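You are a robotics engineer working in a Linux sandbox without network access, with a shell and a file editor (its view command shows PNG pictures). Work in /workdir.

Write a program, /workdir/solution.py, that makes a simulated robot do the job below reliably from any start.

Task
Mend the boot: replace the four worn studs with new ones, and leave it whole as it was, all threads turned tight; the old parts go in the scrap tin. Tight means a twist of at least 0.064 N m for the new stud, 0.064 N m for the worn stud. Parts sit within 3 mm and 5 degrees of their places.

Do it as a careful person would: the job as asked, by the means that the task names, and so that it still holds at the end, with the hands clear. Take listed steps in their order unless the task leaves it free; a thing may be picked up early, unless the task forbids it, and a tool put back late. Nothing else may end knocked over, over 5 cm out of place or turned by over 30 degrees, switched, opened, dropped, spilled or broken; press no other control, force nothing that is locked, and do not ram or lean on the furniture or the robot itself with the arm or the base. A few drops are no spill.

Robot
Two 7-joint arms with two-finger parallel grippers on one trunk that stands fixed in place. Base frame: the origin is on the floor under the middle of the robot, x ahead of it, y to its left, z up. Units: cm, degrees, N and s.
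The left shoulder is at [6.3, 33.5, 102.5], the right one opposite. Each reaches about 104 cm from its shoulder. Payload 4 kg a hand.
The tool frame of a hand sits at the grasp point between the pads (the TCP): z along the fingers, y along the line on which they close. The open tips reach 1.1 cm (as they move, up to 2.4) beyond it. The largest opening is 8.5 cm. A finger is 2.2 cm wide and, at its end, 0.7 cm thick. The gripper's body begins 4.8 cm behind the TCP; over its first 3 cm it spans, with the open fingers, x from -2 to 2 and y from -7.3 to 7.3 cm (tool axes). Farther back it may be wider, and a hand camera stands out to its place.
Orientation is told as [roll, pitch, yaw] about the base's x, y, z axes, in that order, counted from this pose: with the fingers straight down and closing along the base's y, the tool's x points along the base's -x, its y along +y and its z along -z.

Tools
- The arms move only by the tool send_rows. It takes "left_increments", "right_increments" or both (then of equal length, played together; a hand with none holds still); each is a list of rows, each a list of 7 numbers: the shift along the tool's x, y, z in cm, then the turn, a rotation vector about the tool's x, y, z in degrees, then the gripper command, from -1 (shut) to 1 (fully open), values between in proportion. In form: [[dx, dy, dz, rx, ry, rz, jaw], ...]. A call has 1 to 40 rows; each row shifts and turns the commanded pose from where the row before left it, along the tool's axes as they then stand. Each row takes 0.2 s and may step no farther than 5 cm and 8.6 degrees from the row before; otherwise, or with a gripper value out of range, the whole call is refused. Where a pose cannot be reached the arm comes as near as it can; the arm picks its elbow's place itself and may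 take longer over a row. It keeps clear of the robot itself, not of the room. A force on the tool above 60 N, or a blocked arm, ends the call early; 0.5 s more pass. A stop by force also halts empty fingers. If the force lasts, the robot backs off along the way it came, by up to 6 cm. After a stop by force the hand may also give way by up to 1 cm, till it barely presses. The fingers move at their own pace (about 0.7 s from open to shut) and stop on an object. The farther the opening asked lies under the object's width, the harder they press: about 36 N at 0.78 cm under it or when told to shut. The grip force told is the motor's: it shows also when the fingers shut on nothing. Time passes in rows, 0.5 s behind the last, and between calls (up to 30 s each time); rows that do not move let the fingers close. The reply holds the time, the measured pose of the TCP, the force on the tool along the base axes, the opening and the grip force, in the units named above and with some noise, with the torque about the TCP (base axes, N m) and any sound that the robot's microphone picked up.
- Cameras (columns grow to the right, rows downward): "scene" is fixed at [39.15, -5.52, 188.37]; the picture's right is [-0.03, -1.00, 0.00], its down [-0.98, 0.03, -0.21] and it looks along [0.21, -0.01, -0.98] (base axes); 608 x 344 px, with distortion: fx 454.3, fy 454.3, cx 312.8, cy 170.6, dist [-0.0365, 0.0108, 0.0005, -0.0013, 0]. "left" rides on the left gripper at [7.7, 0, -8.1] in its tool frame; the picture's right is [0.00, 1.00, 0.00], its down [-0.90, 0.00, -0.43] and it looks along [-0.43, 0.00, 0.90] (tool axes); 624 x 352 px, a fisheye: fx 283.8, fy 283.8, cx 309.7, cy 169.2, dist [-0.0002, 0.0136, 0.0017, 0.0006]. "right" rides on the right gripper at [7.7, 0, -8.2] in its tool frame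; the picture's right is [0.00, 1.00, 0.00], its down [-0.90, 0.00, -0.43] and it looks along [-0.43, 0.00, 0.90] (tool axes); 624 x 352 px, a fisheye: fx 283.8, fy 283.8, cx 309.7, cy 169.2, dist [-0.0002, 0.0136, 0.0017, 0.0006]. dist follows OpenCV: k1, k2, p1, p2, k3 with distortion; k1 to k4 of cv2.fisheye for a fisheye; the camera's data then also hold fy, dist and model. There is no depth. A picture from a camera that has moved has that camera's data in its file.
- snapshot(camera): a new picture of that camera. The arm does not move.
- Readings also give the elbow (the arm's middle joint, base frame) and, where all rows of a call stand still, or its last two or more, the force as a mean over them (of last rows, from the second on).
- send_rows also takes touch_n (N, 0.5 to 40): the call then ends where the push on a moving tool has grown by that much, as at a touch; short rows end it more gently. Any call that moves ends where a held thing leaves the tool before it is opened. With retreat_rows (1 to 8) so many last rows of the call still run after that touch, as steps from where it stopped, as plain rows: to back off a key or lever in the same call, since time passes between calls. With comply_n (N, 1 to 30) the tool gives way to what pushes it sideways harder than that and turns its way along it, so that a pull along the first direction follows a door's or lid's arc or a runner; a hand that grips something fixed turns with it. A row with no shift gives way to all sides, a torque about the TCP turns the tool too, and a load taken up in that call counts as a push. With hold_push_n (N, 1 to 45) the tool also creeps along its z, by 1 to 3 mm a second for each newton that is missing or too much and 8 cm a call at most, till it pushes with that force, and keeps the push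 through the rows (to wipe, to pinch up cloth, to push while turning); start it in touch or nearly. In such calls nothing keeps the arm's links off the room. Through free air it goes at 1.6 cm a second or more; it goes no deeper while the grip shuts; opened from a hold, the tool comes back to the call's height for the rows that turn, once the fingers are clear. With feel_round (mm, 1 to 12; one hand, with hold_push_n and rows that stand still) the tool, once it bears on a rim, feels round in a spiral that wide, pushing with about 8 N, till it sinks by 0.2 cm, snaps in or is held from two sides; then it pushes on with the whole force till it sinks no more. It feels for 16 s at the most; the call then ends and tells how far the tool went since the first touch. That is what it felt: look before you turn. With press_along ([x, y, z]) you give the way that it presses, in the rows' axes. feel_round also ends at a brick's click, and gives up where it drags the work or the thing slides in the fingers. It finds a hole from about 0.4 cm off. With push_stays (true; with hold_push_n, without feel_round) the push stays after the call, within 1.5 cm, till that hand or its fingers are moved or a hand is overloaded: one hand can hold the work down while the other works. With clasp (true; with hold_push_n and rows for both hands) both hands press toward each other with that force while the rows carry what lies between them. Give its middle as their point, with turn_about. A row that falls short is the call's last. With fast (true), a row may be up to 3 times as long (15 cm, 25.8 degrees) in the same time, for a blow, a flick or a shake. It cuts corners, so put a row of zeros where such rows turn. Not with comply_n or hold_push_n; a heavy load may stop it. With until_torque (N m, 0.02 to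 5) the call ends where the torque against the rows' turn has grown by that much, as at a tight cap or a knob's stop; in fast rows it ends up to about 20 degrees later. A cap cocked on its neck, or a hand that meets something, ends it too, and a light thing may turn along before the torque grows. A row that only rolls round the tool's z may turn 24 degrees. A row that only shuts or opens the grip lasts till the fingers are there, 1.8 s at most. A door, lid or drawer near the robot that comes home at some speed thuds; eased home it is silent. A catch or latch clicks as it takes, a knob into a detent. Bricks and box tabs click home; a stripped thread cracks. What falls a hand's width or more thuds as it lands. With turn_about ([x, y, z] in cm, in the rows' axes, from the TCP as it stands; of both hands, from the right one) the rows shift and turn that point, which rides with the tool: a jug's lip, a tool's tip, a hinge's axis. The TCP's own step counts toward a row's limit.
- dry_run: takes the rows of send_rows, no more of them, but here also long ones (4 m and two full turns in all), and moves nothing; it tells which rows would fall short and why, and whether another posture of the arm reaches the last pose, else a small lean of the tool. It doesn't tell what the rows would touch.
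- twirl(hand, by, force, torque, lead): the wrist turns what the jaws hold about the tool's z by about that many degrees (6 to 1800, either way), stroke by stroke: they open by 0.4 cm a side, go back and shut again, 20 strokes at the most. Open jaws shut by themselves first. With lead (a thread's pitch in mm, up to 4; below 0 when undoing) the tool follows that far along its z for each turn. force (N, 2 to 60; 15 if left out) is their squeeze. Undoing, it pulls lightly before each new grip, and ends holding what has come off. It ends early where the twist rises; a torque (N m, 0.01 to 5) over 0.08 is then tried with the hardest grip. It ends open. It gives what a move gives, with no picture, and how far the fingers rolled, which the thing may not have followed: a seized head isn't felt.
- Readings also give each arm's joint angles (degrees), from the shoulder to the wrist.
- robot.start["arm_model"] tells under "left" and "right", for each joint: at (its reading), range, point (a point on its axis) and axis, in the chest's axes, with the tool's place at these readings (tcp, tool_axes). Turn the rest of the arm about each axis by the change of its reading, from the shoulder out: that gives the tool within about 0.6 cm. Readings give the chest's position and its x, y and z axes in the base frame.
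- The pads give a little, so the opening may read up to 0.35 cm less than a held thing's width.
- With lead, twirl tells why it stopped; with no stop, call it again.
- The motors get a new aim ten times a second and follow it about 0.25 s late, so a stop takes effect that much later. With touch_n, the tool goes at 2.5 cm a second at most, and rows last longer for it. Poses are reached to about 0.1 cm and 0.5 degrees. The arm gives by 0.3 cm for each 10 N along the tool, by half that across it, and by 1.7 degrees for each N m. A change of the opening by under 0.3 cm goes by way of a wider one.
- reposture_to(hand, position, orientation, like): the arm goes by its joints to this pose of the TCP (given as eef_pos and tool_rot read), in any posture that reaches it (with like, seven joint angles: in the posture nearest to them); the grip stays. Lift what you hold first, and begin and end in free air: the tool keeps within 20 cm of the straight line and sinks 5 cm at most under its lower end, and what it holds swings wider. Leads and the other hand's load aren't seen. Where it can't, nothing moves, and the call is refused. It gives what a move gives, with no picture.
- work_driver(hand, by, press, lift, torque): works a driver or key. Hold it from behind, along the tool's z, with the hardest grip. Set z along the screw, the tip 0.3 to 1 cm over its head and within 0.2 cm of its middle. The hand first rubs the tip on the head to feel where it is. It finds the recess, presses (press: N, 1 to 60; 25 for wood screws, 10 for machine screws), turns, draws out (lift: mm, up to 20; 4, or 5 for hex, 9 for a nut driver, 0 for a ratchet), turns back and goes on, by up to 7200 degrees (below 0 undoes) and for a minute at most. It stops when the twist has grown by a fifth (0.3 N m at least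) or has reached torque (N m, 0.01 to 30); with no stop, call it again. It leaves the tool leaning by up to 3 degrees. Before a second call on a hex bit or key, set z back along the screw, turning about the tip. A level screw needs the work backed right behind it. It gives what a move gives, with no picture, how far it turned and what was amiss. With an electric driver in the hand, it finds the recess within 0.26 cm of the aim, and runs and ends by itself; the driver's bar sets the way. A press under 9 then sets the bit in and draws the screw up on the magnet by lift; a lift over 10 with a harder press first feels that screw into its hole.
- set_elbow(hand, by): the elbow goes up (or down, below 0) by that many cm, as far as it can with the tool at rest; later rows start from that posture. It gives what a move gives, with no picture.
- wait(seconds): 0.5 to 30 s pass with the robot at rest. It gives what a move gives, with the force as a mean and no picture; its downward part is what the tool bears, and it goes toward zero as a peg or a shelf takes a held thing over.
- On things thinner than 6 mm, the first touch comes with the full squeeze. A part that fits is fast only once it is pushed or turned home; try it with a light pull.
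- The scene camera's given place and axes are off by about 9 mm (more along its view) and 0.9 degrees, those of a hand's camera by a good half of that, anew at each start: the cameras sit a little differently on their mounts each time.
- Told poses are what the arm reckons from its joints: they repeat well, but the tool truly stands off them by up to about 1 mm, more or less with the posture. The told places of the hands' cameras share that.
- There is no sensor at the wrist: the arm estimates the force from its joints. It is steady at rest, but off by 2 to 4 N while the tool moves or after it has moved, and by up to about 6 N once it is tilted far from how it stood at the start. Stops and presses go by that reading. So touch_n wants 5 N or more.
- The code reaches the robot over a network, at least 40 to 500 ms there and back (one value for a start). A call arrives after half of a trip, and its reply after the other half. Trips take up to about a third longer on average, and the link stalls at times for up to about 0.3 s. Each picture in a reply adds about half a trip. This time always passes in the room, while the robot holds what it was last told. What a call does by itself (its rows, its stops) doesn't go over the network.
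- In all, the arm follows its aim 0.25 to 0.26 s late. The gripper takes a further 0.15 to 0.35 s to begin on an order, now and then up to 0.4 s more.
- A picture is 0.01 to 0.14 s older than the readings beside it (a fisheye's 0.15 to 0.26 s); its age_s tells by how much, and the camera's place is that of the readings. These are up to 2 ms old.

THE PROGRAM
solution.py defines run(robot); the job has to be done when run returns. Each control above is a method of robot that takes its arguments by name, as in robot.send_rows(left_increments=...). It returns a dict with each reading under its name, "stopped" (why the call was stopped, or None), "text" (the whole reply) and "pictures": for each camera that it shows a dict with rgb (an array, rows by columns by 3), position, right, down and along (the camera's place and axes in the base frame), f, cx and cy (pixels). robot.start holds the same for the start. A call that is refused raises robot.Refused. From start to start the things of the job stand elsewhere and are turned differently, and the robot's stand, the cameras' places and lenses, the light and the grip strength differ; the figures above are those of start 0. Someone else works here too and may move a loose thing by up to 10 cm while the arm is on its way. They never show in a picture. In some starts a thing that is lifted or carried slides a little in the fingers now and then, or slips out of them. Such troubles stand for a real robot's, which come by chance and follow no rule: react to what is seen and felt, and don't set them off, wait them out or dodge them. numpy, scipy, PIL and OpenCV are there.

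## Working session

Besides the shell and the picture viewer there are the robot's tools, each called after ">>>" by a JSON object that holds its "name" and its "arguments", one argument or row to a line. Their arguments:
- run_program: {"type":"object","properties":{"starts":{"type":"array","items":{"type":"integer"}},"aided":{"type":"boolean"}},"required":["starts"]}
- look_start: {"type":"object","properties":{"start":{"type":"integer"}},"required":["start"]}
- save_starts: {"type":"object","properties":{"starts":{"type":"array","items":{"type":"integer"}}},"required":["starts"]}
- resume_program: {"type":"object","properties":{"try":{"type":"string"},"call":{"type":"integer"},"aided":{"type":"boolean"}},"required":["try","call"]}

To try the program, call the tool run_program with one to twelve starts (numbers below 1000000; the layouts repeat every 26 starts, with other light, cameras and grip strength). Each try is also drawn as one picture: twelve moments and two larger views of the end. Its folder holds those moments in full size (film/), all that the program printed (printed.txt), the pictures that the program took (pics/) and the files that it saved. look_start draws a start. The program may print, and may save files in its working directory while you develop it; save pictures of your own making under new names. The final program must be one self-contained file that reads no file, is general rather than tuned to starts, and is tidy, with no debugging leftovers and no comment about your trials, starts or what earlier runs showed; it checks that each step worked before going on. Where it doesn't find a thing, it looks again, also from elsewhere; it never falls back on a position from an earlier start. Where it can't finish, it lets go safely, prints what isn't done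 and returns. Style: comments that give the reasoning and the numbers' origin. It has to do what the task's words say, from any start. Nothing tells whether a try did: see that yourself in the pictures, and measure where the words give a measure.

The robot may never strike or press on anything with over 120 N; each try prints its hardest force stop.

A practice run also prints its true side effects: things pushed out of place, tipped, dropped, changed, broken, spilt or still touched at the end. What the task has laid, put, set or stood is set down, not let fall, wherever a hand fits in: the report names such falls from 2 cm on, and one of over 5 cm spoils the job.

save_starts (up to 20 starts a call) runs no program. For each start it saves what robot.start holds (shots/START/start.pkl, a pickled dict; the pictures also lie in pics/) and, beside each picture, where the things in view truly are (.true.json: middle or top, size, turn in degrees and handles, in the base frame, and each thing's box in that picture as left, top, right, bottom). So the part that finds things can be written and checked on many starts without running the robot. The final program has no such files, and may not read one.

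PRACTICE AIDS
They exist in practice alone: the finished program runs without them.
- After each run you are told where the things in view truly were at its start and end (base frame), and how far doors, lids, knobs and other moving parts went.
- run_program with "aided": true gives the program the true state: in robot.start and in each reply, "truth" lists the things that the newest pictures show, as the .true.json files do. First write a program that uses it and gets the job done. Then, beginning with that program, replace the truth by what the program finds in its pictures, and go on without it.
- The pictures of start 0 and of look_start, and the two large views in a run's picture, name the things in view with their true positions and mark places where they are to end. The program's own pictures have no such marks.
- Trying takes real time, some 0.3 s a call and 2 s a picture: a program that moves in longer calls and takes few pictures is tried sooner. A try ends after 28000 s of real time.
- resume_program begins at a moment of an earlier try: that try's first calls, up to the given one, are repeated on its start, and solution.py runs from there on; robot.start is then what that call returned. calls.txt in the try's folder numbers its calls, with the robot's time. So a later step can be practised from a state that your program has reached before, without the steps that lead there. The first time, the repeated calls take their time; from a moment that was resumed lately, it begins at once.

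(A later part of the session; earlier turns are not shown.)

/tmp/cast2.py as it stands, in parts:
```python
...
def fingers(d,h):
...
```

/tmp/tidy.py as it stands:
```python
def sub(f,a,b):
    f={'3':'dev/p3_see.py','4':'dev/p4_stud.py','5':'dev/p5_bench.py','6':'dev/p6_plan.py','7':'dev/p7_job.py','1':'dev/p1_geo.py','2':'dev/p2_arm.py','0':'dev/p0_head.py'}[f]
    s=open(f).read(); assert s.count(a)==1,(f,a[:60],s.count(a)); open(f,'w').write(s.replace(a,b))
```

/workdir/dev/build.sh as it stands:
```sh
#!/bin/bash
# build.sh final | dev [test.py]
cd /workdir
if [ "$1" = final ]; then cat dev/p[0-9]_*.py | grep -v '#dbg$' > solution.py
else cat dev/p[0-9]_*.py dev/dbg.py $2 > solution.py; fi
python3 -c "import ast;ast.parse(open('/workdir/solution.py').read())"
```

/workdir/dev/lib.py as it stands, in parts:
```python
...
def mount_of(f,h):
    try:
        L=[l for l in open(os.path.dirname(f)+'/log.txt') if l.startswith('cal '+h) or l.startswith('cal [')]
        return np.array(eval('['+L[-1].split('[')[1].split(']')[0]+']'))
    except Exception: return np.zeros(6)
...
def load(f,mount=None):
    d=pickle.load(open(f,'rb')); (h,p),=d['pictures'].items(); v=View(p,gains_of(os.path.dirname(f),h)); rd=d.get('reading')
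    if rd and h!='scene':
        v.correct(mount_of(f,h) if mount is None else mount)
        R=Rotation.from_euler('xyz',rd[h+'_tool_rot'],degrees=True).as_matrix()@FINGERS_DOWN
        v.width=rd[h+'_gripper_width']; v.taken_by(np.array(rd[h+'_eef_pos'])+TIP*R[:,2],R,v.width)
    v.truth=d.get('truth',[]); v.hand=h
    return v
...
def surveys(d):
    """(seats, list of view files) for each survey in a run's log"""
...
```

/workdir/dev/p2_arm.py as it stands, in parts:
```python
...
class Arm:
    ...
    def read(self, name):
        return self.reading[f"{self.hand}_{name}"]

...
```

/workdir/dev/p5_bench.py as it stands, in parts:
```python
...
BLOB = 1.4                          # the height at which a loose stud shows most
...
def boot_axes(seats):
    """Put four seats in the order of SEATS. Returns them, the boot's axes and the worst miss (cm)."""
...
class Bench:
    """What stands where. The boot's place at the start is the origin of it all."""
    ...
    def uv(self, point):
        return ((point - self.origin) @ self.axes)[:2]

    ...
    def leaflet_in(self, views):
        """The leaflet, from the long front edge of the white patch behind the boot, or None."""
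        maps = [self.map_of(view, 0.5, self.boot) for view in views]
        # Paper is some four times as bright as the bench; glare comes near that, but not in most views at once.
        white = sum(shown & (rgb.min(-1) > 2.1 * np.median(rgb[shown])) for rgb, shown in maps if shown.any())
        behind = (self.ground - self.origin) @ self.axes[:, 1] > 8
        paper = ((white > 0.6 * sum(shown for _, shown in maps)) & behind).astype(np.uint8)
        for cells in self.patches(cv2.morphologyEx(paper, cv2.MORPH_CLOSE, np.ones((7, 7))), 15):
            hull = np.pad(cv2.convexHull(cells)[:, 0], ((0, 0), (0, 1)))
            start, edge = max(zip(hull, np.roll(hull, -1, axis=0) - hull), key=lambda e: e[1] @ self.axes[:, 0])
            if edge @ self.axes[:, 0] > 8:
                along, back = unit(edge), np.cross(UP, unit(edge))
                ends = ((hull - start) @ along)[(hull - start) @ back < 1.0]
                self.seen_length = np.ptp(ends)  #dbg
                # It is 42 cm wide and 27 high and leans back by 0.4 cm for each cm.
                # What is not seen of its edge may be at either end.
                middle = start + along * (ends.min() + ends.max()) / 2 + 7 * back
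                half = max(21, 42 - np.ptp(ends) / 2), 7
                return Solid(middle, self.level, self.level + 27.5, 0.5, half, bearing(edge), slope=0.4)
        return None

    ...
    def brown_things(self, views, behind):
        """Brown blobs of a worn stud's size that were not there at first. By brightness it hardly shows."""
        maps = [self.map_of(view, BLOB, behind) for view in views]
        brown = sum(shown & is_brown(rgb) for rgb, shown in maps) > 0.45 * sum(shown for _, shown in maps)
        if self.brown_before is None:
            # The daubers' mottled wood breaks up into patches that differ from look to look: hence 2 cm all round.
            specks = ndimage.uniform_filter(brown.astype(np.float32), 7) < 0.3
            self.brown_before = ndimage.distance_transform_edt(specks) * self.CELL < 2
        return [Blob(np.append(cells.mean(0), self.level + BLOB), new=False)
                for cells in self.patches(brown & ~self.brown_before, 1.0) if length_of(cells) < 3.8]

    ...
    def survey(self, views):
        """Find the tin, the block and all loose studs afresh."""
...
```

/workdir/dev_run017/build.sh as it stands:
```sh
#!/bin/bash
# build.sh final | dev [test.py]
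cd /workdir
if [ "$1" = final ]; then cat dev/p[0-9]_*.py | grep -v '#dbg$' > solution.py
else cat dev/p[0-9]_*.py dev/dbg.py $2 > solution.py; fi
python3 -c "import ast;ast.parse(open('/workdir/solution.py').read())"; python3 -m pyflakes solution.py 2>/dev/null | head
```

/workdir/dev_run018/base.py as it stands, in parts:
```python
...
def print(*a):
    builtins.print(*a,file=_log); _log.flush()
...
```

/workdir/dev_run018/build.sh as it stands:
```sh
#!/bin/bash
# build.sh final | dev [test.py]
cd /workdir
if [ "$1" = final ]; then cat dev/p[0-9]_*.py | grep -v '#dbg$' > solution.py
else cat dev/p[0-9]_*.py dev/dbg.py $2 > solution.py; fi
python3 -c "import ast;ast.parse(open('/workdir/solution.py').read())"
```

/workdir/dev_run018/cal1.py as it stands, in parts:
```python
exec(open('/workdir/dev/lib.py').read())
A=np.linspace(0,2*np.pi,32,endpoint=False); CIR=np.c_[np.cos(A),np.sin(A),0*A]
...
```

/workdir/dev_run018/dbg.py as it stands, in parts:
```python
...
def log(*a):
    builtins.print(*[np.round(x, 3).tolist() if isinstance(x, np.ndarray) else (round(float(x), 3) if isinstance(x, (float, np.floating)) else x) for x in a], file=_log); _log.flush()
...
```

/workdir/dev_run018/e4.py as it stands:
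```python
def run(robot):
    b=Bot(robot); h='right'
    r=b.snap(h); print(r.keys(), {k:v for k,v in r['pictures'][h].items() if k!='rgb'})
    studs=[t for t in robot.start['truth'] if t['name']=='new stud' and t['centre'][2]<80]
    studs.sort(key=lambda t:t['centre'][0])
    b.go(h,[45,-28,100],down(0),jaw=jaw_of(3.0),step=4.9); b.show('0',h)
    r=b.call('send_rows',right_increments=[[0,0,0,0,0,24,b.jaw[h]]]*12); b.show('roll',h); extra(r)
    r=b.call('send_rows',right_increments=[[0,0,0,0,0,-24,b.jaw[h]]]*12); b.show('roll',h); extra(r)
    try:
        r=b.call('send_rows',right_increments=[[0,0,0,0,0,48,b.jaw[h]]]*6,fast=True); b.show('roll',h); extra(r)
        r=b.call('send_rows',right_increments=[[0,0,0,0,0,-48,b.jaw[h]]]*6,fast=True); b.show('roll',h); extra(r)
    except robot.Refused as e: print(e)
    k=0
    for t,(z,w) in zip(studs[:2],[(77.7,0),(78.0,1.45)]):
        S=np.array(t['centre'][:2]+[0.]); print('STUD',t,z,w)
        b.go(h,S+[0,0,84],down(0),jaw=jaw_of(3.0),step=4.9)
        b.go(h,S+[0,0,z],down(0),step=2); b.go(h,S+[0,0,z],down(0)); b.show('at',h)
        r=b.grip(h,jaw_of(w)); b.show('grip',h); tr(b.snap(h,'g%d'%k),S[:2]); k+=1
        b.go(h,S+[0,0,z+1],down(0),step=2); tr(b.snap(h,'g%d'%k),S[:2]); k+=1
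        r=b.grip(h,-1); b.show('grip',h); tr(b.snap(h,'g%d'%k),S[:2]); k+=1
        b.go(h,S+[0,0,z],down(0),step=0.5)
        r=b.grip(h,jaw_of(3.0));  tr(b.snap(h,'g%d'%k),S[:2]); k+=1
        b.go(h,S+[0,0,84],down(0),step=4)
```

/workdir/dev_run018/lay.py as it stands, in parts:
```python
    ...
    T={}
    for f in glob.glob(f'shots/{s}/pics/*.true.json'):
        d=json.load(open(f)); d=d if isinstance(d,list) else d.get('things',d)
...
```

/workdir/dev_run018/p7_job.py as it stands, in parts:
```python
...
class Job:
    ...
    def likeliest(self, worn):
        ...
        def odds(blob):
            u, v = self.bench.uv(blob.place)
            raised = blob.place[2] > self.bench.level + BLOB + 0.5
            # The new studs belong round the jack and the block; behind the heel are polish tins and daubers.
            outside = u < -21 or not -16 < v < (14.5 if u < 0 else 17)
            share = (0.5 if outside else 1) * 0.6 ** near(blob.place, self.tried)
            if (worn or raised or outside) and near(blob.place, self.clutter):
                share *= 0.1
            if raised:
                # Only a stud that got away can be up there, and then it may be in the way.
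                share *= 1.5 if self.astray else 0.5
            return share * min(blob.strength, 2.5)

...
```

View /workdir/view/a.png

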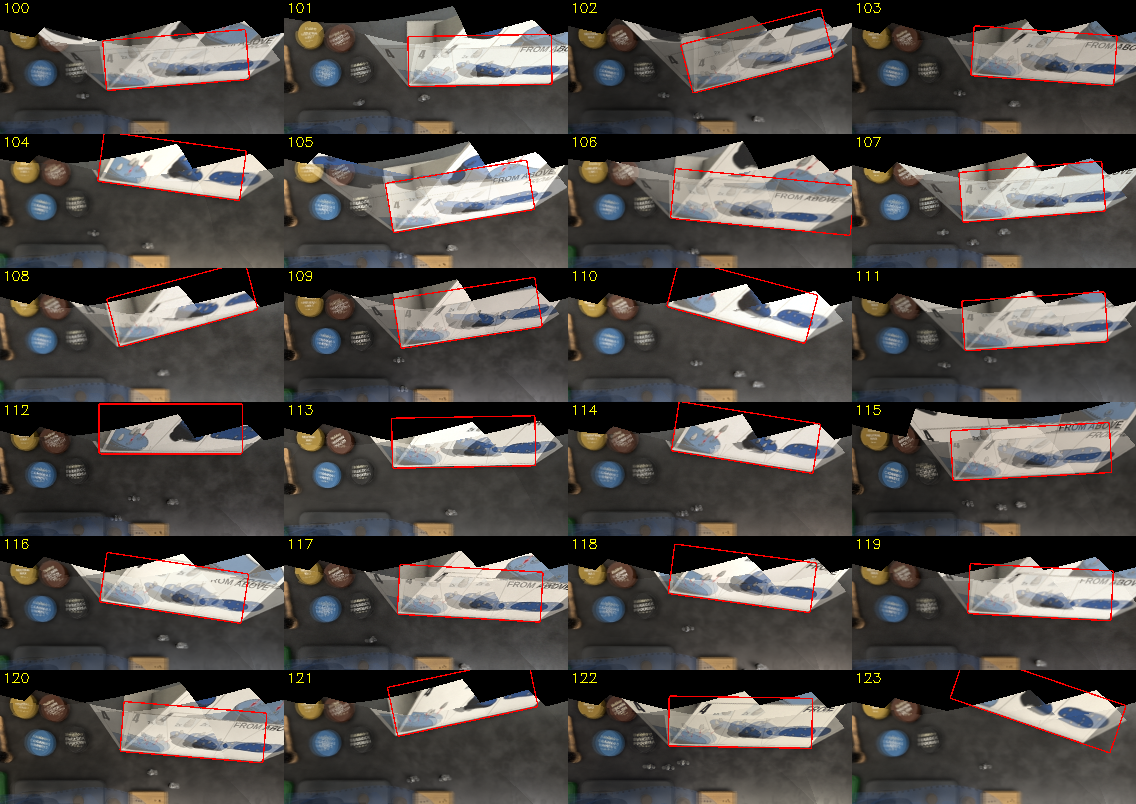

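```bash
cd /workdir; cat > /tmp/odds.py <<'EOF'
exec(open('/workdir/dev/lib.py').read())
def one(d):
    S=surveys(d); B=Bench(S[0][0]); out=[]; clutter=None
    picks=[np.array(eval(l[l.index('['):l.index(']')+1])) for l in open(d+'/log.txt') if l.startswith('pick')]
    states=[]; st=['worn']*4; k=0
    for l in open(d+'/log.txt'):
        if l.startswith('out'): st[int(l.split()[1])]='empty'
        if l.startswith('twirled 40') and k<4 and 'asked' in l: st[k]='tight'; k+=1
        if l.startswith('survey'): states.append(list(st))
    for (seats,F),st in zip(S,states):
        B.state=st; B.survey([load(f) for f in F])
        if clutter is None: clutter=[b.place for b in B.things]
        row=[]
        for b in B.things:
            u,v=B.uv(b.place); raised=b.place[2]>B.level+BLOB+.5
            outside=not(-21<u<48 and -16<v<(14.5 if u<0 else 17))
            share=.5 if outside else 1
            if (raised or outside) and any(np.linalg.norm(b.place-c)<1.5 for c in clutter): share*=.1
            if raised: share*=.5
            o=share*min(b.strength,2.5)
            real=any(np.linalg.norm([u,v]-p)<1.5 for p in picks)
            if not b.new: row.append(f"W@{u:.0f},{v:.0f}")
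            elif real: row.append(f"{o:.1f}") if o<1.6 else None
            elif o>.85: row.append(f"F{o:.1f}@{u:.0f},{v:.0f}{'^'*int(raised)}")
        out.append(' '.join(row))
    return d[-3:]+' '+str(B.uv(B.block.middle).round())+' '+' | '.join(out)
from multiprocessing import Pool
with Pool(2) as p:
    for r in p.imap(one,sorted(glob.glob('runs/01[78]_*'))): print(r,flush=True)
import json
UV=[]
for d in glob.glob('shots/10*'):
    T={(t['name'],tuple(t['centre'])) for f in glob.glob(d+'/pics/*.true.json') for t in json.load(open(f))['things']}
    W=[np.array(c) for n,c in T if n=='worn stud']
    if len(W)==4:
        s,a,m=boot_axes(W); o=s.mean(0)
        UV+=[((np.array(c)-o)@a)[:2] for n,c in T if n=='new stud' and c[2]<80]
UV=np.array(UV); print(UV.min(0),UV.max(0))
EOF
time python3 /tmp/odds.py
```

```text
100 [19. -2.] W@-29,13 W@-23,14 W@-24,20 W@-24,24 W@-30,25 W@-16,25 W@-5,26 W@-13,28 W@-21,28 W@-17,29 | W@-29,13 W@-23,14 W@-23,19 W@-24,24 W@-30,25 W@-17,25 W@-5,26 W@-20,27 W@-13,28 W@-18,29 | W@-29,13 W@-23,14 W@-23,19 W@-24,24 W@-30,25 W@-17,25 W@-5,25 W@-20,27 W@-13,27 W@-18,29 | W@-28,13 W@-23,14 W@-24,20 W@-24,24 W@-30,25 W@-17,25 W@-5,26 W@-20,27 W@-13,27 W@-18,29 | W@-28,13 W@-24,14 W@-24,20 W@-24,24 W@-30,25 W@-17,25 W@-5,26 W@-20,27 W@-13,28 W@-18,29
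101 [19. -1.] W@-28,13 W@-23,14 W@-24,20 W@-30,25 W@-24,25 W@-15,25 W@-4,26 W@-20,26 W@-12,29 W@-17,29 W@-14,33 | W@-28,13 W@-23,14 W@-23,20 W@-24,24 W@-30,25 W@-16,25 W@-3,28 W@-12,28 W@-17,29 | W@-28,13 W@-23,14 W@-23,20 W@-24,25 W@-30,25 W@-16,25 W@-3,28 W@-12,28 W@-17,29 | W@-28,14 W@-23,14 W@-23,20 W@-7,24 W@-24,24 W@-30,25 W@-16,25 W@-12,28 W@-3,28 W@-17,29 | W@-29,13 W@-23,14 W@-24,20 W@-6,24 W@-30,25 W@-24,25 W@-15,25 W@-4,26 W@-20,26 W@-13,29 W@-17,29 | W@-28,13 W@-23,14 W@-23,20 W@-30,25 W@-24,25 W@-15,25 W@-4,26 W@-20,26 W@-13,28 W@-17,29
102 [19. -1.] W@-29,13 W@-23,14 W@-24,20 W@-30,25 W@-25,25 W@-15,26 W@-20,26 W@-13,28 W@-17,29 | 1.4 1.6 W@-28,13 W@-23,14 W@-24,20 W@-25,25 W@-30,25 W@-15,26 W@-20,26 W@-4,28 W@-13,28 W@-17,29 | 1.5 W@-28,13 W@-23,19 W@-30,25 W@-25,25 W@-15,26 W@-20,26 W@-4,28 W@-18,29 W@-13,30 | 1.5 0.3 W@-28,13 W@-24,20 W@-25,25 W@-30,25 W@-15,26 W@-20,26 W@-13,28 W@-17,29 | 1.6 W@-28,13 W@-23,13 W@-24,20 W@-25,25 W@-30,25 W@-15,26 W@-20,26 W@-13,28 W@-17,29 | W@-28,13 W@-23,14 W@-24,20 W@-25,25 W@-30,25 W@-15,26 W@-20,27 W@-13,28 W@-17,29
103 [19. -1.] 1.6 W@-29,13 W@-23,14 W@-30,18 W@-24,20 W@-30,21 W@-30,25 W@-25,25 W@-15,26 W@-20,26 W@-13,28 W@-4,28 W@-17,29 | W@-29,13 W@-23,14 W@-30,18 W@-24,20 W@-30,21 W@-25,24 W@-30,25 W@-16,25 W@-19,26 W@-4,28 W@-13,28 W@-18,29 | W@-29,13 W@-30,18 W@-24,20 W@-30,21 W@-30,25 W@-25,25 W@-15,26 W@-20,26 W@-13,28 W@-4,28 W@-17,29 | W@-28,13 W@-23,14 W@-30,18 W@-24,19 W@-30,21 W@-30,25 W@-25,25 W@-15,26 W@-20,26 W@-13,28 W@-4,28 W@-17,29 | W@-29,13 W@-29,18 W@-24,20 W@-30,21 W@-25,25 W@-30,25 W@-15,26 W@-4,26 W@-20,26 W@-13,28 W@-4,28 W@-17,29
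104 [19. -1.] 1.4 W@-28,13 W@-23,14 W@-30,18 W@-24,20 W@-30,21 W@-25,25 W@-30,25 W@-15,26 W@-20,26 W@-13,28 W@-17,29 | W@-38,11 W@-29,13 W@-24,14 W@-30,18 W@-24,19 W@-30,21 W@-30,25 W@-6,25 W@-25,25 W@-16,25 W@-20,26 W@-4,27 W@-13,28 W@-18,29 | W@-29,13 W@-24,13 W@-30,18 W@-24,19 W@-30,21 W@-25,24 W@-30,25 W@-16,25 W@-19,26 W@-4,27 W@-13,28 W@-18,29 | 1.5 W@-29,13 W@-23,14 W@-30,18 W@-24,20 W@-30,21 W@-25,25 W@-30,25 W@-15,26 W@-20,26 W@-13,28 W@-17,29 | 1.5 W@-28,13 W@-23,14 W@-30,18 W@-24,20 W@-30,21 W@-30,25 W@-25,25 W@-15,25 W@-20,26 W@-13,28 W@-17,29
105 [19. -1.] W@-28,13 W@-23,14 W@-29,18 W@-24,20 W@-30,25 W@-25,25 W@-15,26 W@-4,26 W@-20,26 W@-13,28 W@-17,29 | W@-29,13 W@-23,14 W@-29,18 W@-24,20 W@-30,25 W@-25,25 W@-15,26 W@-4,26 W@-20,26 W@-13,28 W@-17,29 | W@-28,13 W@-23,14 W@-30,18 W@-24,20 W@-30,25 W@-25,25 W@-15,26 W@-4,26 W@-20,26 W@-13,28 W@-17,29 | W@-28,13 W@-23,14 W@-24,20 W@-30,22 W@-7,24 W@-30,25 W@-25,25 W@-15,26 W@-4,26 W@-20,26 W@-13,28 W@-17,29 | W@-28,13 W@-23,14 W@-24,20 W@-7,24 W@-25,25 W@-30,25 W@-15,26 W@-4,26 W@-20,26 W@-13,28 W@-17,29
106 [19. -1.] 1.2 W@-28,13 W@-23,14 W@-29,18 W@-24,20 W@-7,24 W@-30,25 W@-24,25 W@-15,25 W@-20,26 W@-13,28 W@-17,29 | 1.2 W@-28,13 W@-23,14 W@-29,18 W@-24,20 W@-7,24 W@-24,25 W@-30,25 W@-15,25 W@-20,26 W@-13,28 W@-17,29 | 1.3 W@-28,13 W@-23,14 W@-29,18 W@-24,20 W@-7,24 W@-24,25 W@-30,25 W@-15,25 W@-20,26 W@-17,29 | 1.3 W@-28,13 W@-29,18 W@-24,20 W@-30,21 W@-7,24 W@-30,25 W@-24,25 W@-15,25 W@-20,26 W@-13,28 W@-17,29 | 1.3 W@-28,13 W@-23,14 W@-29,18 W@-24,20 W@-6,24 W@-24,25 W@-30,25 W@-15,25 W@-20,26 W@-17,29
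107 [19. -1.] W@-28,13 W@-23,14 W@-23,20 W@-30,25 W@-24,25 W@-5,25 W@-15,26 W@-19,26 W@-12,28 W@-17,29 | W@-28,13 W@-23,13 W@-23,20 W@-7,24 W@-30,25 W@-24,25 W@-15,26 W@-19,26 W@-12,27 W@-17,29 | W@-28,13 W@-23,14 W@-23,20 W@-7,24 W@-30,25 W@-24,25 W@-15,26 W@-19,26 W@-12,28 W@-17,29 | W@-28,13 W@-23,14 W@-23,20 W@-30,25 W@-24,25 W@-15,26 W@-19,26 W@-12,28 W@-17,29 | W@-28,13 W@-23,14 W@-23,19 W@-7,24 W@-24,25 W@-30,25 W@-15,26 W@-19,26 W@-12,27 W@-17,29
108 [19. -1.] W@-28,13 W@-23,20 W@-24,25 W@-30,25 W@-15,26 W@-20,27 W@-17,29 | W@-28,13 W@-23,20 W@-30,25 W@-25,25 W@-5,25 W@-15,26 W@-20,27 W@-17,29 | W@-28,13 W@-23,14 W@-23,20 W@-30,25 W@-24,25 W@-20,27 W@-14,27 W@-17,29 | W@-29,13 W@-23,14 W@-24,20 W@-30,25 W@-25,25 W@-15,26 W@-20,26 W@-17,29 | W@-28,13 W@-23,20 W@-24,25 W@-30,25 W@-20,26 W@-14,27 W@-17,29
109 [19. -1.] F0.9@7,-3 W@-28,13 W@-23,14 W@-24,20 W@-24,25 W@-30,25 W@-15,26 W@-20,26 W@-13,28 W@-17,29 | W@-29,13 W@-23,14 W@-30,18 W@-24,20 W@-30,22 W@-25,25 W@-30,25 W@-15,26 W@-20,27 W@-4,28 W@-13,28 W@-22,29 W@-18,29 | W@-29,13 W@-23,14 W@-30,18 W@-24,20 W@-30,22 W@-30,25 W@-25,25 W@-15,26 W@-20,27 W@-4,28 W@-13,28 W@-18,29 | W@-29,13 W@-30,18 W@-24,20 W@-25,25 W@-30,25 W@-15,26 W@-20,27 W@-13,28 W@-4,28 W@-18,29 | W@-29,13 W@-23,14 W@-30,18 W@-24,20 W@-30,22 W@-25,25 W@-30,25 W@-15,26 W@-20,27 W@-4,28 W@-13,28 W@-22,29 W@-18,29
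110 [19. -1.] W@-29,13 W@-23,14 W@-24,20 W@-25,25 W@-30,25 W@-16,25 W@-5,26 W@-20,26 W@-13,28 W@-17,29 W@-4,29 | W@-29,13 W@-23,14 W@-24,20 W@-30,25 W@-25,25 W@-15,25 W@-5,25 W@-20,26 W@-13,28 W@-4,29 W@-17,29 | W@-29,13 W@-23,14 W@-24,20 W@-30,25 W@-25,25 W@-15,25 W@-20,26 W@-13,27 W@-17,29 W@-4,29 | W@-29,13 W@-23,14 W@-24,20 W@-25,25 W@-30,25 W@-15,25 W@-5,26 W@-20,26 W@-13,28 W@-4,29 W@-17,29 | W@-29,13 W@-23,14 W@-24,20 W@-30,25 W@-25,25 W@-15,26 W@-4,26 W@-20,26 W@-13,27 W@-4,29 W@-17,29
111 [19. -1.] W@-29,13 W@-23,14 W@-24,20 W@-25,24 W@-30,25 W@-17,25 W@-5,26 W@-13,27 W@-18,29 | W@-28,13 W@-24,20 W@-25,24 W@-30,25 W@-17,25 W@-5,26 W@-13,27 W@-18,29 | W@-28,13 W@-24,20 W@-25,25 W@-30,25 W@-16,25 W@-20,26 W@-4,27 W@-13,28 W@-18,29 | W@-29,13 W@-23,14 W@-23,18 W@-24,20 W@-25,24 W@-30,25 W@-17,25 W@-5,26 W@-13,27 W@-18,29 | W@-28,13 W@-23,14 W@-24,20 W@-30,25 W@-25,25 W@-16,25 W@-5,26 W@-13,27 W@-18,29 | W@-28,13 W@-23,13 W@-24,20 W@-30,25 W@-25,25 W@-16,25 W@-5,26 W@-13,27 W@-18,29 | F1.0@-20,-3 W@-29,13 W@-23,14 W@-23,17 W@-24,20 W@-30,25 W@-25,25 W@-16,25 W@-5,25 W@-15,26 W@-20,27 W@-4,27 W@-18,29 W@-13,30 | W@-29,13 W@-24,20 W@-30,25 W@-25,25 W@-17,25 W@-5,26 W@-13,27 W@-18,29 | W@-29,13 W@-24,20 W@-30,25 W@-25,25 W@-16,25 W@-5,26 W@-13,27 W@-18,29
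112 [19. -1.] W@-28,13 W@-23,14 W@-24,20 W@-30,25 W@-25,25 W@-16,25 W@-20,27 W@-13,28 W@-17,29 | W@-28,13 W@-23,14 W@-23,19 W@-30,25 W@-25,25 W@-5,25 W@-15,25 W@-20,26 W@-13,28 W@-17,29 | 1.5 W@-28,13 W@-23,14 1.2 W@-24,20 W@-30,25 W@-25,25 W@-5,25 W@-15,26 W@-20,26 W@-4,28 W@-13,28 W@-17,29 | F0.9@7,-3 W@-29,13 W@-23,14 W@-29,18 1.2 W@-23,19 W@-30,25 W@-25,25 W@-16,25 W@-20,26 W@-13,28 W@-17,29 | F0.9@7,-4 W@-29,13 W@-23,14 1.2 W@-23,19 W@-30,25 W@-25,25 W@-5,25 W@-15,25 W@-20,27 W@-13,28 W@-17,29 | F0.9@7,-2 W@-28,13 W@-23,14 1.2 W@-24,20 W@-30,25 W@-25,25 W@-15,26 W@-20,26 W@-13,28 W@-17,29
113 [19. -1.] W@-28,13 W@-23,20 W@-30,25 W@-24,25 W@-15,25 W@-19,26 W@-12,28 W@-3,28 W@-17,29 | W@-28,13 W@-23,14 W@-23,20 W@-24,25 W@-30,25 W@-15,26 W@-19,26 W@-12,28 W@-3,28 W@-17,29 | W@-28,13 W@-23,14 W@-23,19 W@-42,22 W@-30,25 W@-24,25 W@-15,25 W@-19,26 W@-42,27 W@-3,28 W@-12,28 W@-17,29 W@-42,29 | W@-28,13 W@-23,14 W@-23,20 W@-24,25 W@-30,25 W@-15,25 W@-19,26 W@-12,28 W@-3,28 W@-17,29 | W@-29,13 W@-23,14 W@-23,20 W@-24,25 W@-30,25 W@-15,25 W@-5,25 W@-19,26 W@-12,28 W@-3,28 W@-17,29
114 [19. -1.] W@-29,13 W@-23,14 W@-30,18 W@-24,20 W@-30,22 W@-25,25 W@-30,25 W@-16,25 W@-20,27 W@-13,28 W@-18,29 | W@-38,11 W@-28,13 W@-23,14 W@-29,18 W@-23,20 W@-29,21 W@-24,25 W@-30,25 W@-15,25 W@-19,26 W@-3,28 W@-12,29 W@-17,29 | W@-38,11 W@-28,13 W@-23,14 W@-29,18 W@-23,20 W@-29,21 W@-24,25 W@-30,25 W@-15,25 W@-19,26 W@-3,27 W@-12,29 W@-17,29 | W@-29,13 W@-23,14 W@-30,18 W@-24,20 W@-30,21 W@-25,25 W@-30,25 W@-16,25 W@-20,27 W@-13,28 W@-17,29 | W@-28,13 W@-23,14 W@-30,18 W@-24,20 W@-30,22 W@-25,25 W@-30,25 W@-16,25 W@-20,27 W@-13,28 W@-17,29 | W@-29,13 W@-23,14 W@-30,18 W@-24,20 W@-30,25 W@-25,25 W@-16,25 W@-5,26 W@-20,27 W@-13,28 W@-4,28 W@-18,29
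115 [19. -1.] W@-29,13 W@-23,14 W@-30,18 W@-24,20 W@-30,21 W@-25,25 W@-31,25 W@-16,26 W@-20,26 W@-4,27 W@-13,28 W@-18,29 | W@-29,13 W@-24,14 W@-30,18 W@-24,20 W@-30,21 W@-31,25 W@-25,25 W@-16,26 W@-20,26 W@-4,27 W@-13,28 W@-18,29 | F1.0@7,-4 W@-29,13 W@-30,18 W@-24,20 W@-30,21 W@-31,25 W@-6,25 W@-25,25 W@-15,26 W@-20,27 W@-18,29 | W@-29,13 W@-24,14 W@-30,18 W@-24,20 W@-30,21 W@-25,25 W@-6,25 W@-31,25 W@-16,26 W@-20,26 W@-5,27 W@-13,29 W@-22,29 W@-18,29 | F0.9@7,-4 W@-29,13 W@-30,18 W@-24,20 W@-30,21 W@-31,25 W@-6,25 W@-25,25 W@-16,25 W@-20,26 W@-13,29 W@-18,29
116 [19. -1.] W@-29,13 W@-23,14 W@-24,20 W@-30,25 W@-25,25 W@-15,26 W@-20,27 W@-13,28 W@-4,28 W@-17,29 | W@-29,13 W@-24,20 W@-25,25 W@-30,25 W@-15,26 W@-20,26 W@-4,28 W@-13,28 W@-17,29 | W@-29,13 W@-23,14 W@-24,20 W@-25,25 W@-30,25 W@-15,26 W@-20,26 W@-4,28 W@-13,28 W@-17,29 | W@-29,13 W@-23,14 W@-24,20 W@-30,25 W@-25,25 W@-15,26 W@-20,26 W@-4,28 W@-13,28 W@-17,29 | W@-28,13 W@-23,14 W@-24,20 W@-25,25 W@-30,25 W@-15,26 W@-20,26 W@-13,28 W@-4,28 W@-17,29 | W@-29,13 W@-22,13 W@-23,19 W@-30,25 W@-25,25 W@-15,26 W@-20,27 W@-4,28 W@-18,29 W@-13,30
117 [19. -1.] F0.9@7,-4 W@-28,13 W@-23,14 W@-23,19 W@-30,25 W@-24,25 W@-15,26 W@-20,26 W@-13,28 W@-17,29 | W@-23,13 W@-28,14 W@-23,20 W@-30,25 W@-24,25 W@-16,25 W@-20,27 W@-4,27 W@-13,27 W@-18,29 | F0.9@7,-3 W@-28,13 W@-23,19 W@-30,25 W@-24,25 W@-15,26 W@-4,26 W@-20,27 W@-13,29 W@-17,29 | F0.9@7,-4 W@-28,13 W@-23,14 W@-23,19 W@-30,25 W@-24,25 W@-15,26 W@-4,26 W@-20,26 W@-13,28 W@-17,29 | F0.9@7,-4 W@-28,13 W@-23,14 W@-23,19 W@-30,25 W@-24,25 W@-15,26 W@-4,26 W@-20,26 W@-13,28 W@-17,29 | W@-28,13 W@-23,14 W@-23,19 W@-30,25 W@-24,25 W@-15,26 W@-19,26 W@-4,27 W@-13,28 W@-17,29
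118 [19. -2.] W@-38,11 W@-29,13 W@-23,14 W@-29,18 W@-24,20 W@-30,21 W@-24,24 W@-30,25 W@-15,25 W@-19,26 W@-13,27 W@-4,27 W@-18,29 | W@-38,11 W@-29,13 W@-23,14 W@-29,18 W@-24,20 W@-30,21 W@-30,25 W@-25,25 W@-15,26 W@-19,26 W@-13,28 W@-4,28 W@-18,29 | W@-38,11 W@-29,13 W@-23,13 W@-29,18 W@-24,20 W@-25,25 W@-30,25 W@-16,26 W@-19,26 W@-13,28 W@-4,28 W@-18,29 | W@-38,11 W@-29,13 W@-23,14 W@-29,18 W@-24,20 W@-30,21 W@-30,25 W@-25,25 W@-15,26 W@-19,26 W@-13,28 W@-4,28 W@-18,29 | W@-29,13 W@-23,13 W@-29,18 W@-24,20 W@-25,25 W@-30,25 W@-15,25 W@-19,26 W@-13,28 W@-4,28 W@-18,29
119 [19. -1.] W@-38,10 W@-29,13 W@-23,14 W@-30,18 W@-24,20 W@-25,25 W@-30,25 W@-15,26 W@-20,26 W@-13,27 W@-4,28 W@-18,29 | W@-38,11 W@-29,13 W@-23,14 W@-30,18 W@-24,20 W@-25,25 W@-30,25 W@-15,26 W@-20,26 W@-13,27 W@-4,28 W@-18,29 | W@-38,11 W@-29,13 W@-23,14 W@-30,18 W@-24,20 W@-30,21 W@-30,25 W@-25,25 W@-16,26 W@-19,26 W@-13,28 W@-4,28 W@-18,29 | W@-38,11 W@-29,13 W@-23,14 W@-30,18 W@-24,20 W@-25,25 W@-30,25 W@-15,26 W@-20,26 W@-13,27 W@-4,28 W@-18,29 | W@-38,10 W@-29,13 W@-23,14 W@-30,18 W@-24,20 W@-25,25 W@-30,25 W@-5,25 W@-16,26 W@-19,26 W@-13,27 W@-4,28 W@-18,29
120 [19. -1.] F1.0@7,-3 W@-28,13 W@-24,14 W@-30,18 W@-24,19 W@-30,21 W@-30,25 W@-25,25 W@-15,25 W@-20,26 W@-13,28 W@-18,29 | W@-38,11 W@-28,13 W@-24,13 W@-29,18 W@-24,20 W@-30,21 W@-30,25 W@-25,25 W@-17,25 W@-4,27 W@-13,29 W@-17,29 W@-15,33 W@-18,33 | F1.0@7,-3 W@-29,13 W@-23,14 W@-30,18 W@-24,20 W@-30,21 W@-30,25 W@-25,25 W@-16,25 W@-20,26 W@-13,28 W@-18,29 | F1.0@7,-3 W@-29,13 W@-23,14 W@-30,18 W@-24,20 W@-30,21 W@-30,25 W@-25,25 W@-16,25 W@-20,26 W@-13,28 W@-18,29 | F1.1@7,-4 W@-29,13 W@-23,14 W@-30,18 W@-24,19 W@-30,21 W@-30,25 W@-25,25 W@-16,25 W@-20,26 W@-13,28 W@-18,29
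121 [19. -1.] W@-28,13 W@-29,18 W@-23,20 W@-30,21 W@-30,25 W@-24,25 W@-15,25 W@-20,27 W@-13,28 W@-17,29 | W@-28,13 W@-29,18 W@-24,20 W@-24,25 W@-30,25 W@-16,25 W@-20,26 W@-13,28 W@-17,29 | W@-28,13 W@-23,14 W@-29,18 W@-24,20 W@-30,25 W@-24,25 W@-15,25 W@-20,26 W@-13,28 W@-17,29 | W@-28,13 W@-23,14 W@-29,18 W@-23,20 W@-30,21 W@-30,25 W@-24,25 W@-15,25 W@-20,26 W@-13,28 W@-17,29 | W@-28,13 W@-23,14 W@-29,18 W@-23,20 W@-30,25 W@-24,25 W@-15,25 W@-20,26 W@-13,28 W@-17,29
122 [19. -1.] W@-29,13 W@-23,14 W@-29,18 W@-24,19 W@-30,21 W@-25,24 W@-30,25 W@-16,25 W@-19,26 W@-5,26 W@-13,27 W@-18,29 | W@-28,13 W@-29,18 W@-24,20 W@-30,21 W@-25,25 W@-30,25 W@-15,26 W@-20,26 W@-4,27 W@-13,28 W@-18,29 | W@-28,13 W@-29,18 W@-24,20 W@-30,21 W@-30,25 W@-25,25 W@-16,25 W@-5,25 W@-13,27 W@-18,29 | W@-28,13 W@-29,18 W@-24,19 W@-30,21 W@-30,25 W@-25,25 W@-16,25 W@-5,26 W@-13,27 W@-18,29 | W@-28,13 W@-29,18 W@-24,19 W@-30,21 W@-24,24 W@-30,25 W@-16,25 W@-5,26 W@-13,27 W@-18,29 | W@-29,13 W@-29,18 W@-24,20 W@-30,21 W@-25,25 W@-30,25 W@-5,25 W@-16,25 W@-19,26 W@-13,27 W@-18,29
123 [19. -1.] W@-28,13 W@-23,14 W@-29,18 W@-24,20 W@-30,21 W@-30,25 W@-25,25 W@-6,25 W@-17,25 W@-20,27 W@-13,27 W@-4,27 W@-18,29 | W@-28,13 W@-23,14 W@-29,18 W@-24,20 W@-30,21 W@-30,25 W@-6,25 W@-25,25 W@-17,25 W@-20,27 W@-13,27 W@-3,27 W@-18,29 | W@-28,13 W@-29,18 W@-24,20 W@-30,21 W@-30,25 W@-25,25 W@-5,25 W@-17,25 W@-20,27 W@-13,27 W@-4,27 W@-18,29 | W@-28,13 W@-23,14 W@-29,18 W@-24,20 W@-30,21 W@-30,25 W@-6,25 W@-25,25 W@-17,25 W@-13,27 W@-4,27 W@-17,29 | F0.9@-20,-3 W@-28,14 W@-29,18 W@-24,20 W@-30,21 W@-30,25 W@-6,25 W@-25,25 W@-17,25 W@-20,27 W@-13,27 W@-4,27 W@-18,29Traceback (most recent call last):
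  File "/tmp/odds.py", line 33, in <module>
    T={(t['name'],tuple(t['centre'])) for f in glob.glob(d+'/pics/*.true.json') for t in json.load(open(f))['things']}
                        ~^^^^^^^^^^
KeyError: 'centre'

real	3m18.652s
user	5m37.893s
sys	0m42.956s
```

```bash
cd /workdir; cat > /tmp/uv.py <<'EOF'
exec(open('/workdir/dev/lib.py').read())
import json
UV=[]
for d in glob.glob('shots/10??'):
    T={(t['name'],tuple(t['centre'])) for f in glob.glob(d+'/pics/*.true.json') for t in json.load(open(f))['things'] if 'centre' in t}
    W=[np.array(c) for n,c in T if n=='worn stud']
    if len(W)==4:
        s,a,m=boot_axes(W); o=s.mean(0)
        UV+=[((np.array(c)-o)@a)[:2] for n,c in T if n=='new stud' and c[2]<80]
UV=np.array(UV); print(len(UV),UV.min(0),UV.max(0))
EOF
python3 /tmp/uv.py
cat > /tmp/e.py <<'EOF'
exec(''.join(open('/tmp/tidy.py').readlines()[:3]))
sub('5','''                self.seen_length = np.ptp(ends)  #dbg
''','')
sub('7','''            outside = u < -21 or not -16 < v < (14.5 if u < 0 else 17)
''','''            outside = not (-21 < u < 44 and -16 < v < (14.5 if u < 0 else 17))
''')
EOF
python3 /tmp/e.py; dev/build.sh dev
python3 -c "print([(s,s%26) for s in (1030,1062,1077,1055,1054,1011,1087,1097,1067,1059,1008,1002,1046,1034,1060,1035,1061)])"
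```

```text
397 [-12.4 -13.6] [31.8 12.7]
[(1030, 16), (1062, 22), (1077, 11), (1055, 15), (1054, 14), (1011, 23), (1087, 21), (1097, 5), (1067, 1), (1059, 19), (1008, 20), (1002, 14), (1046, 6), (1034, 20), (1060, 20), (1035, 21), (1061, 21)]
```

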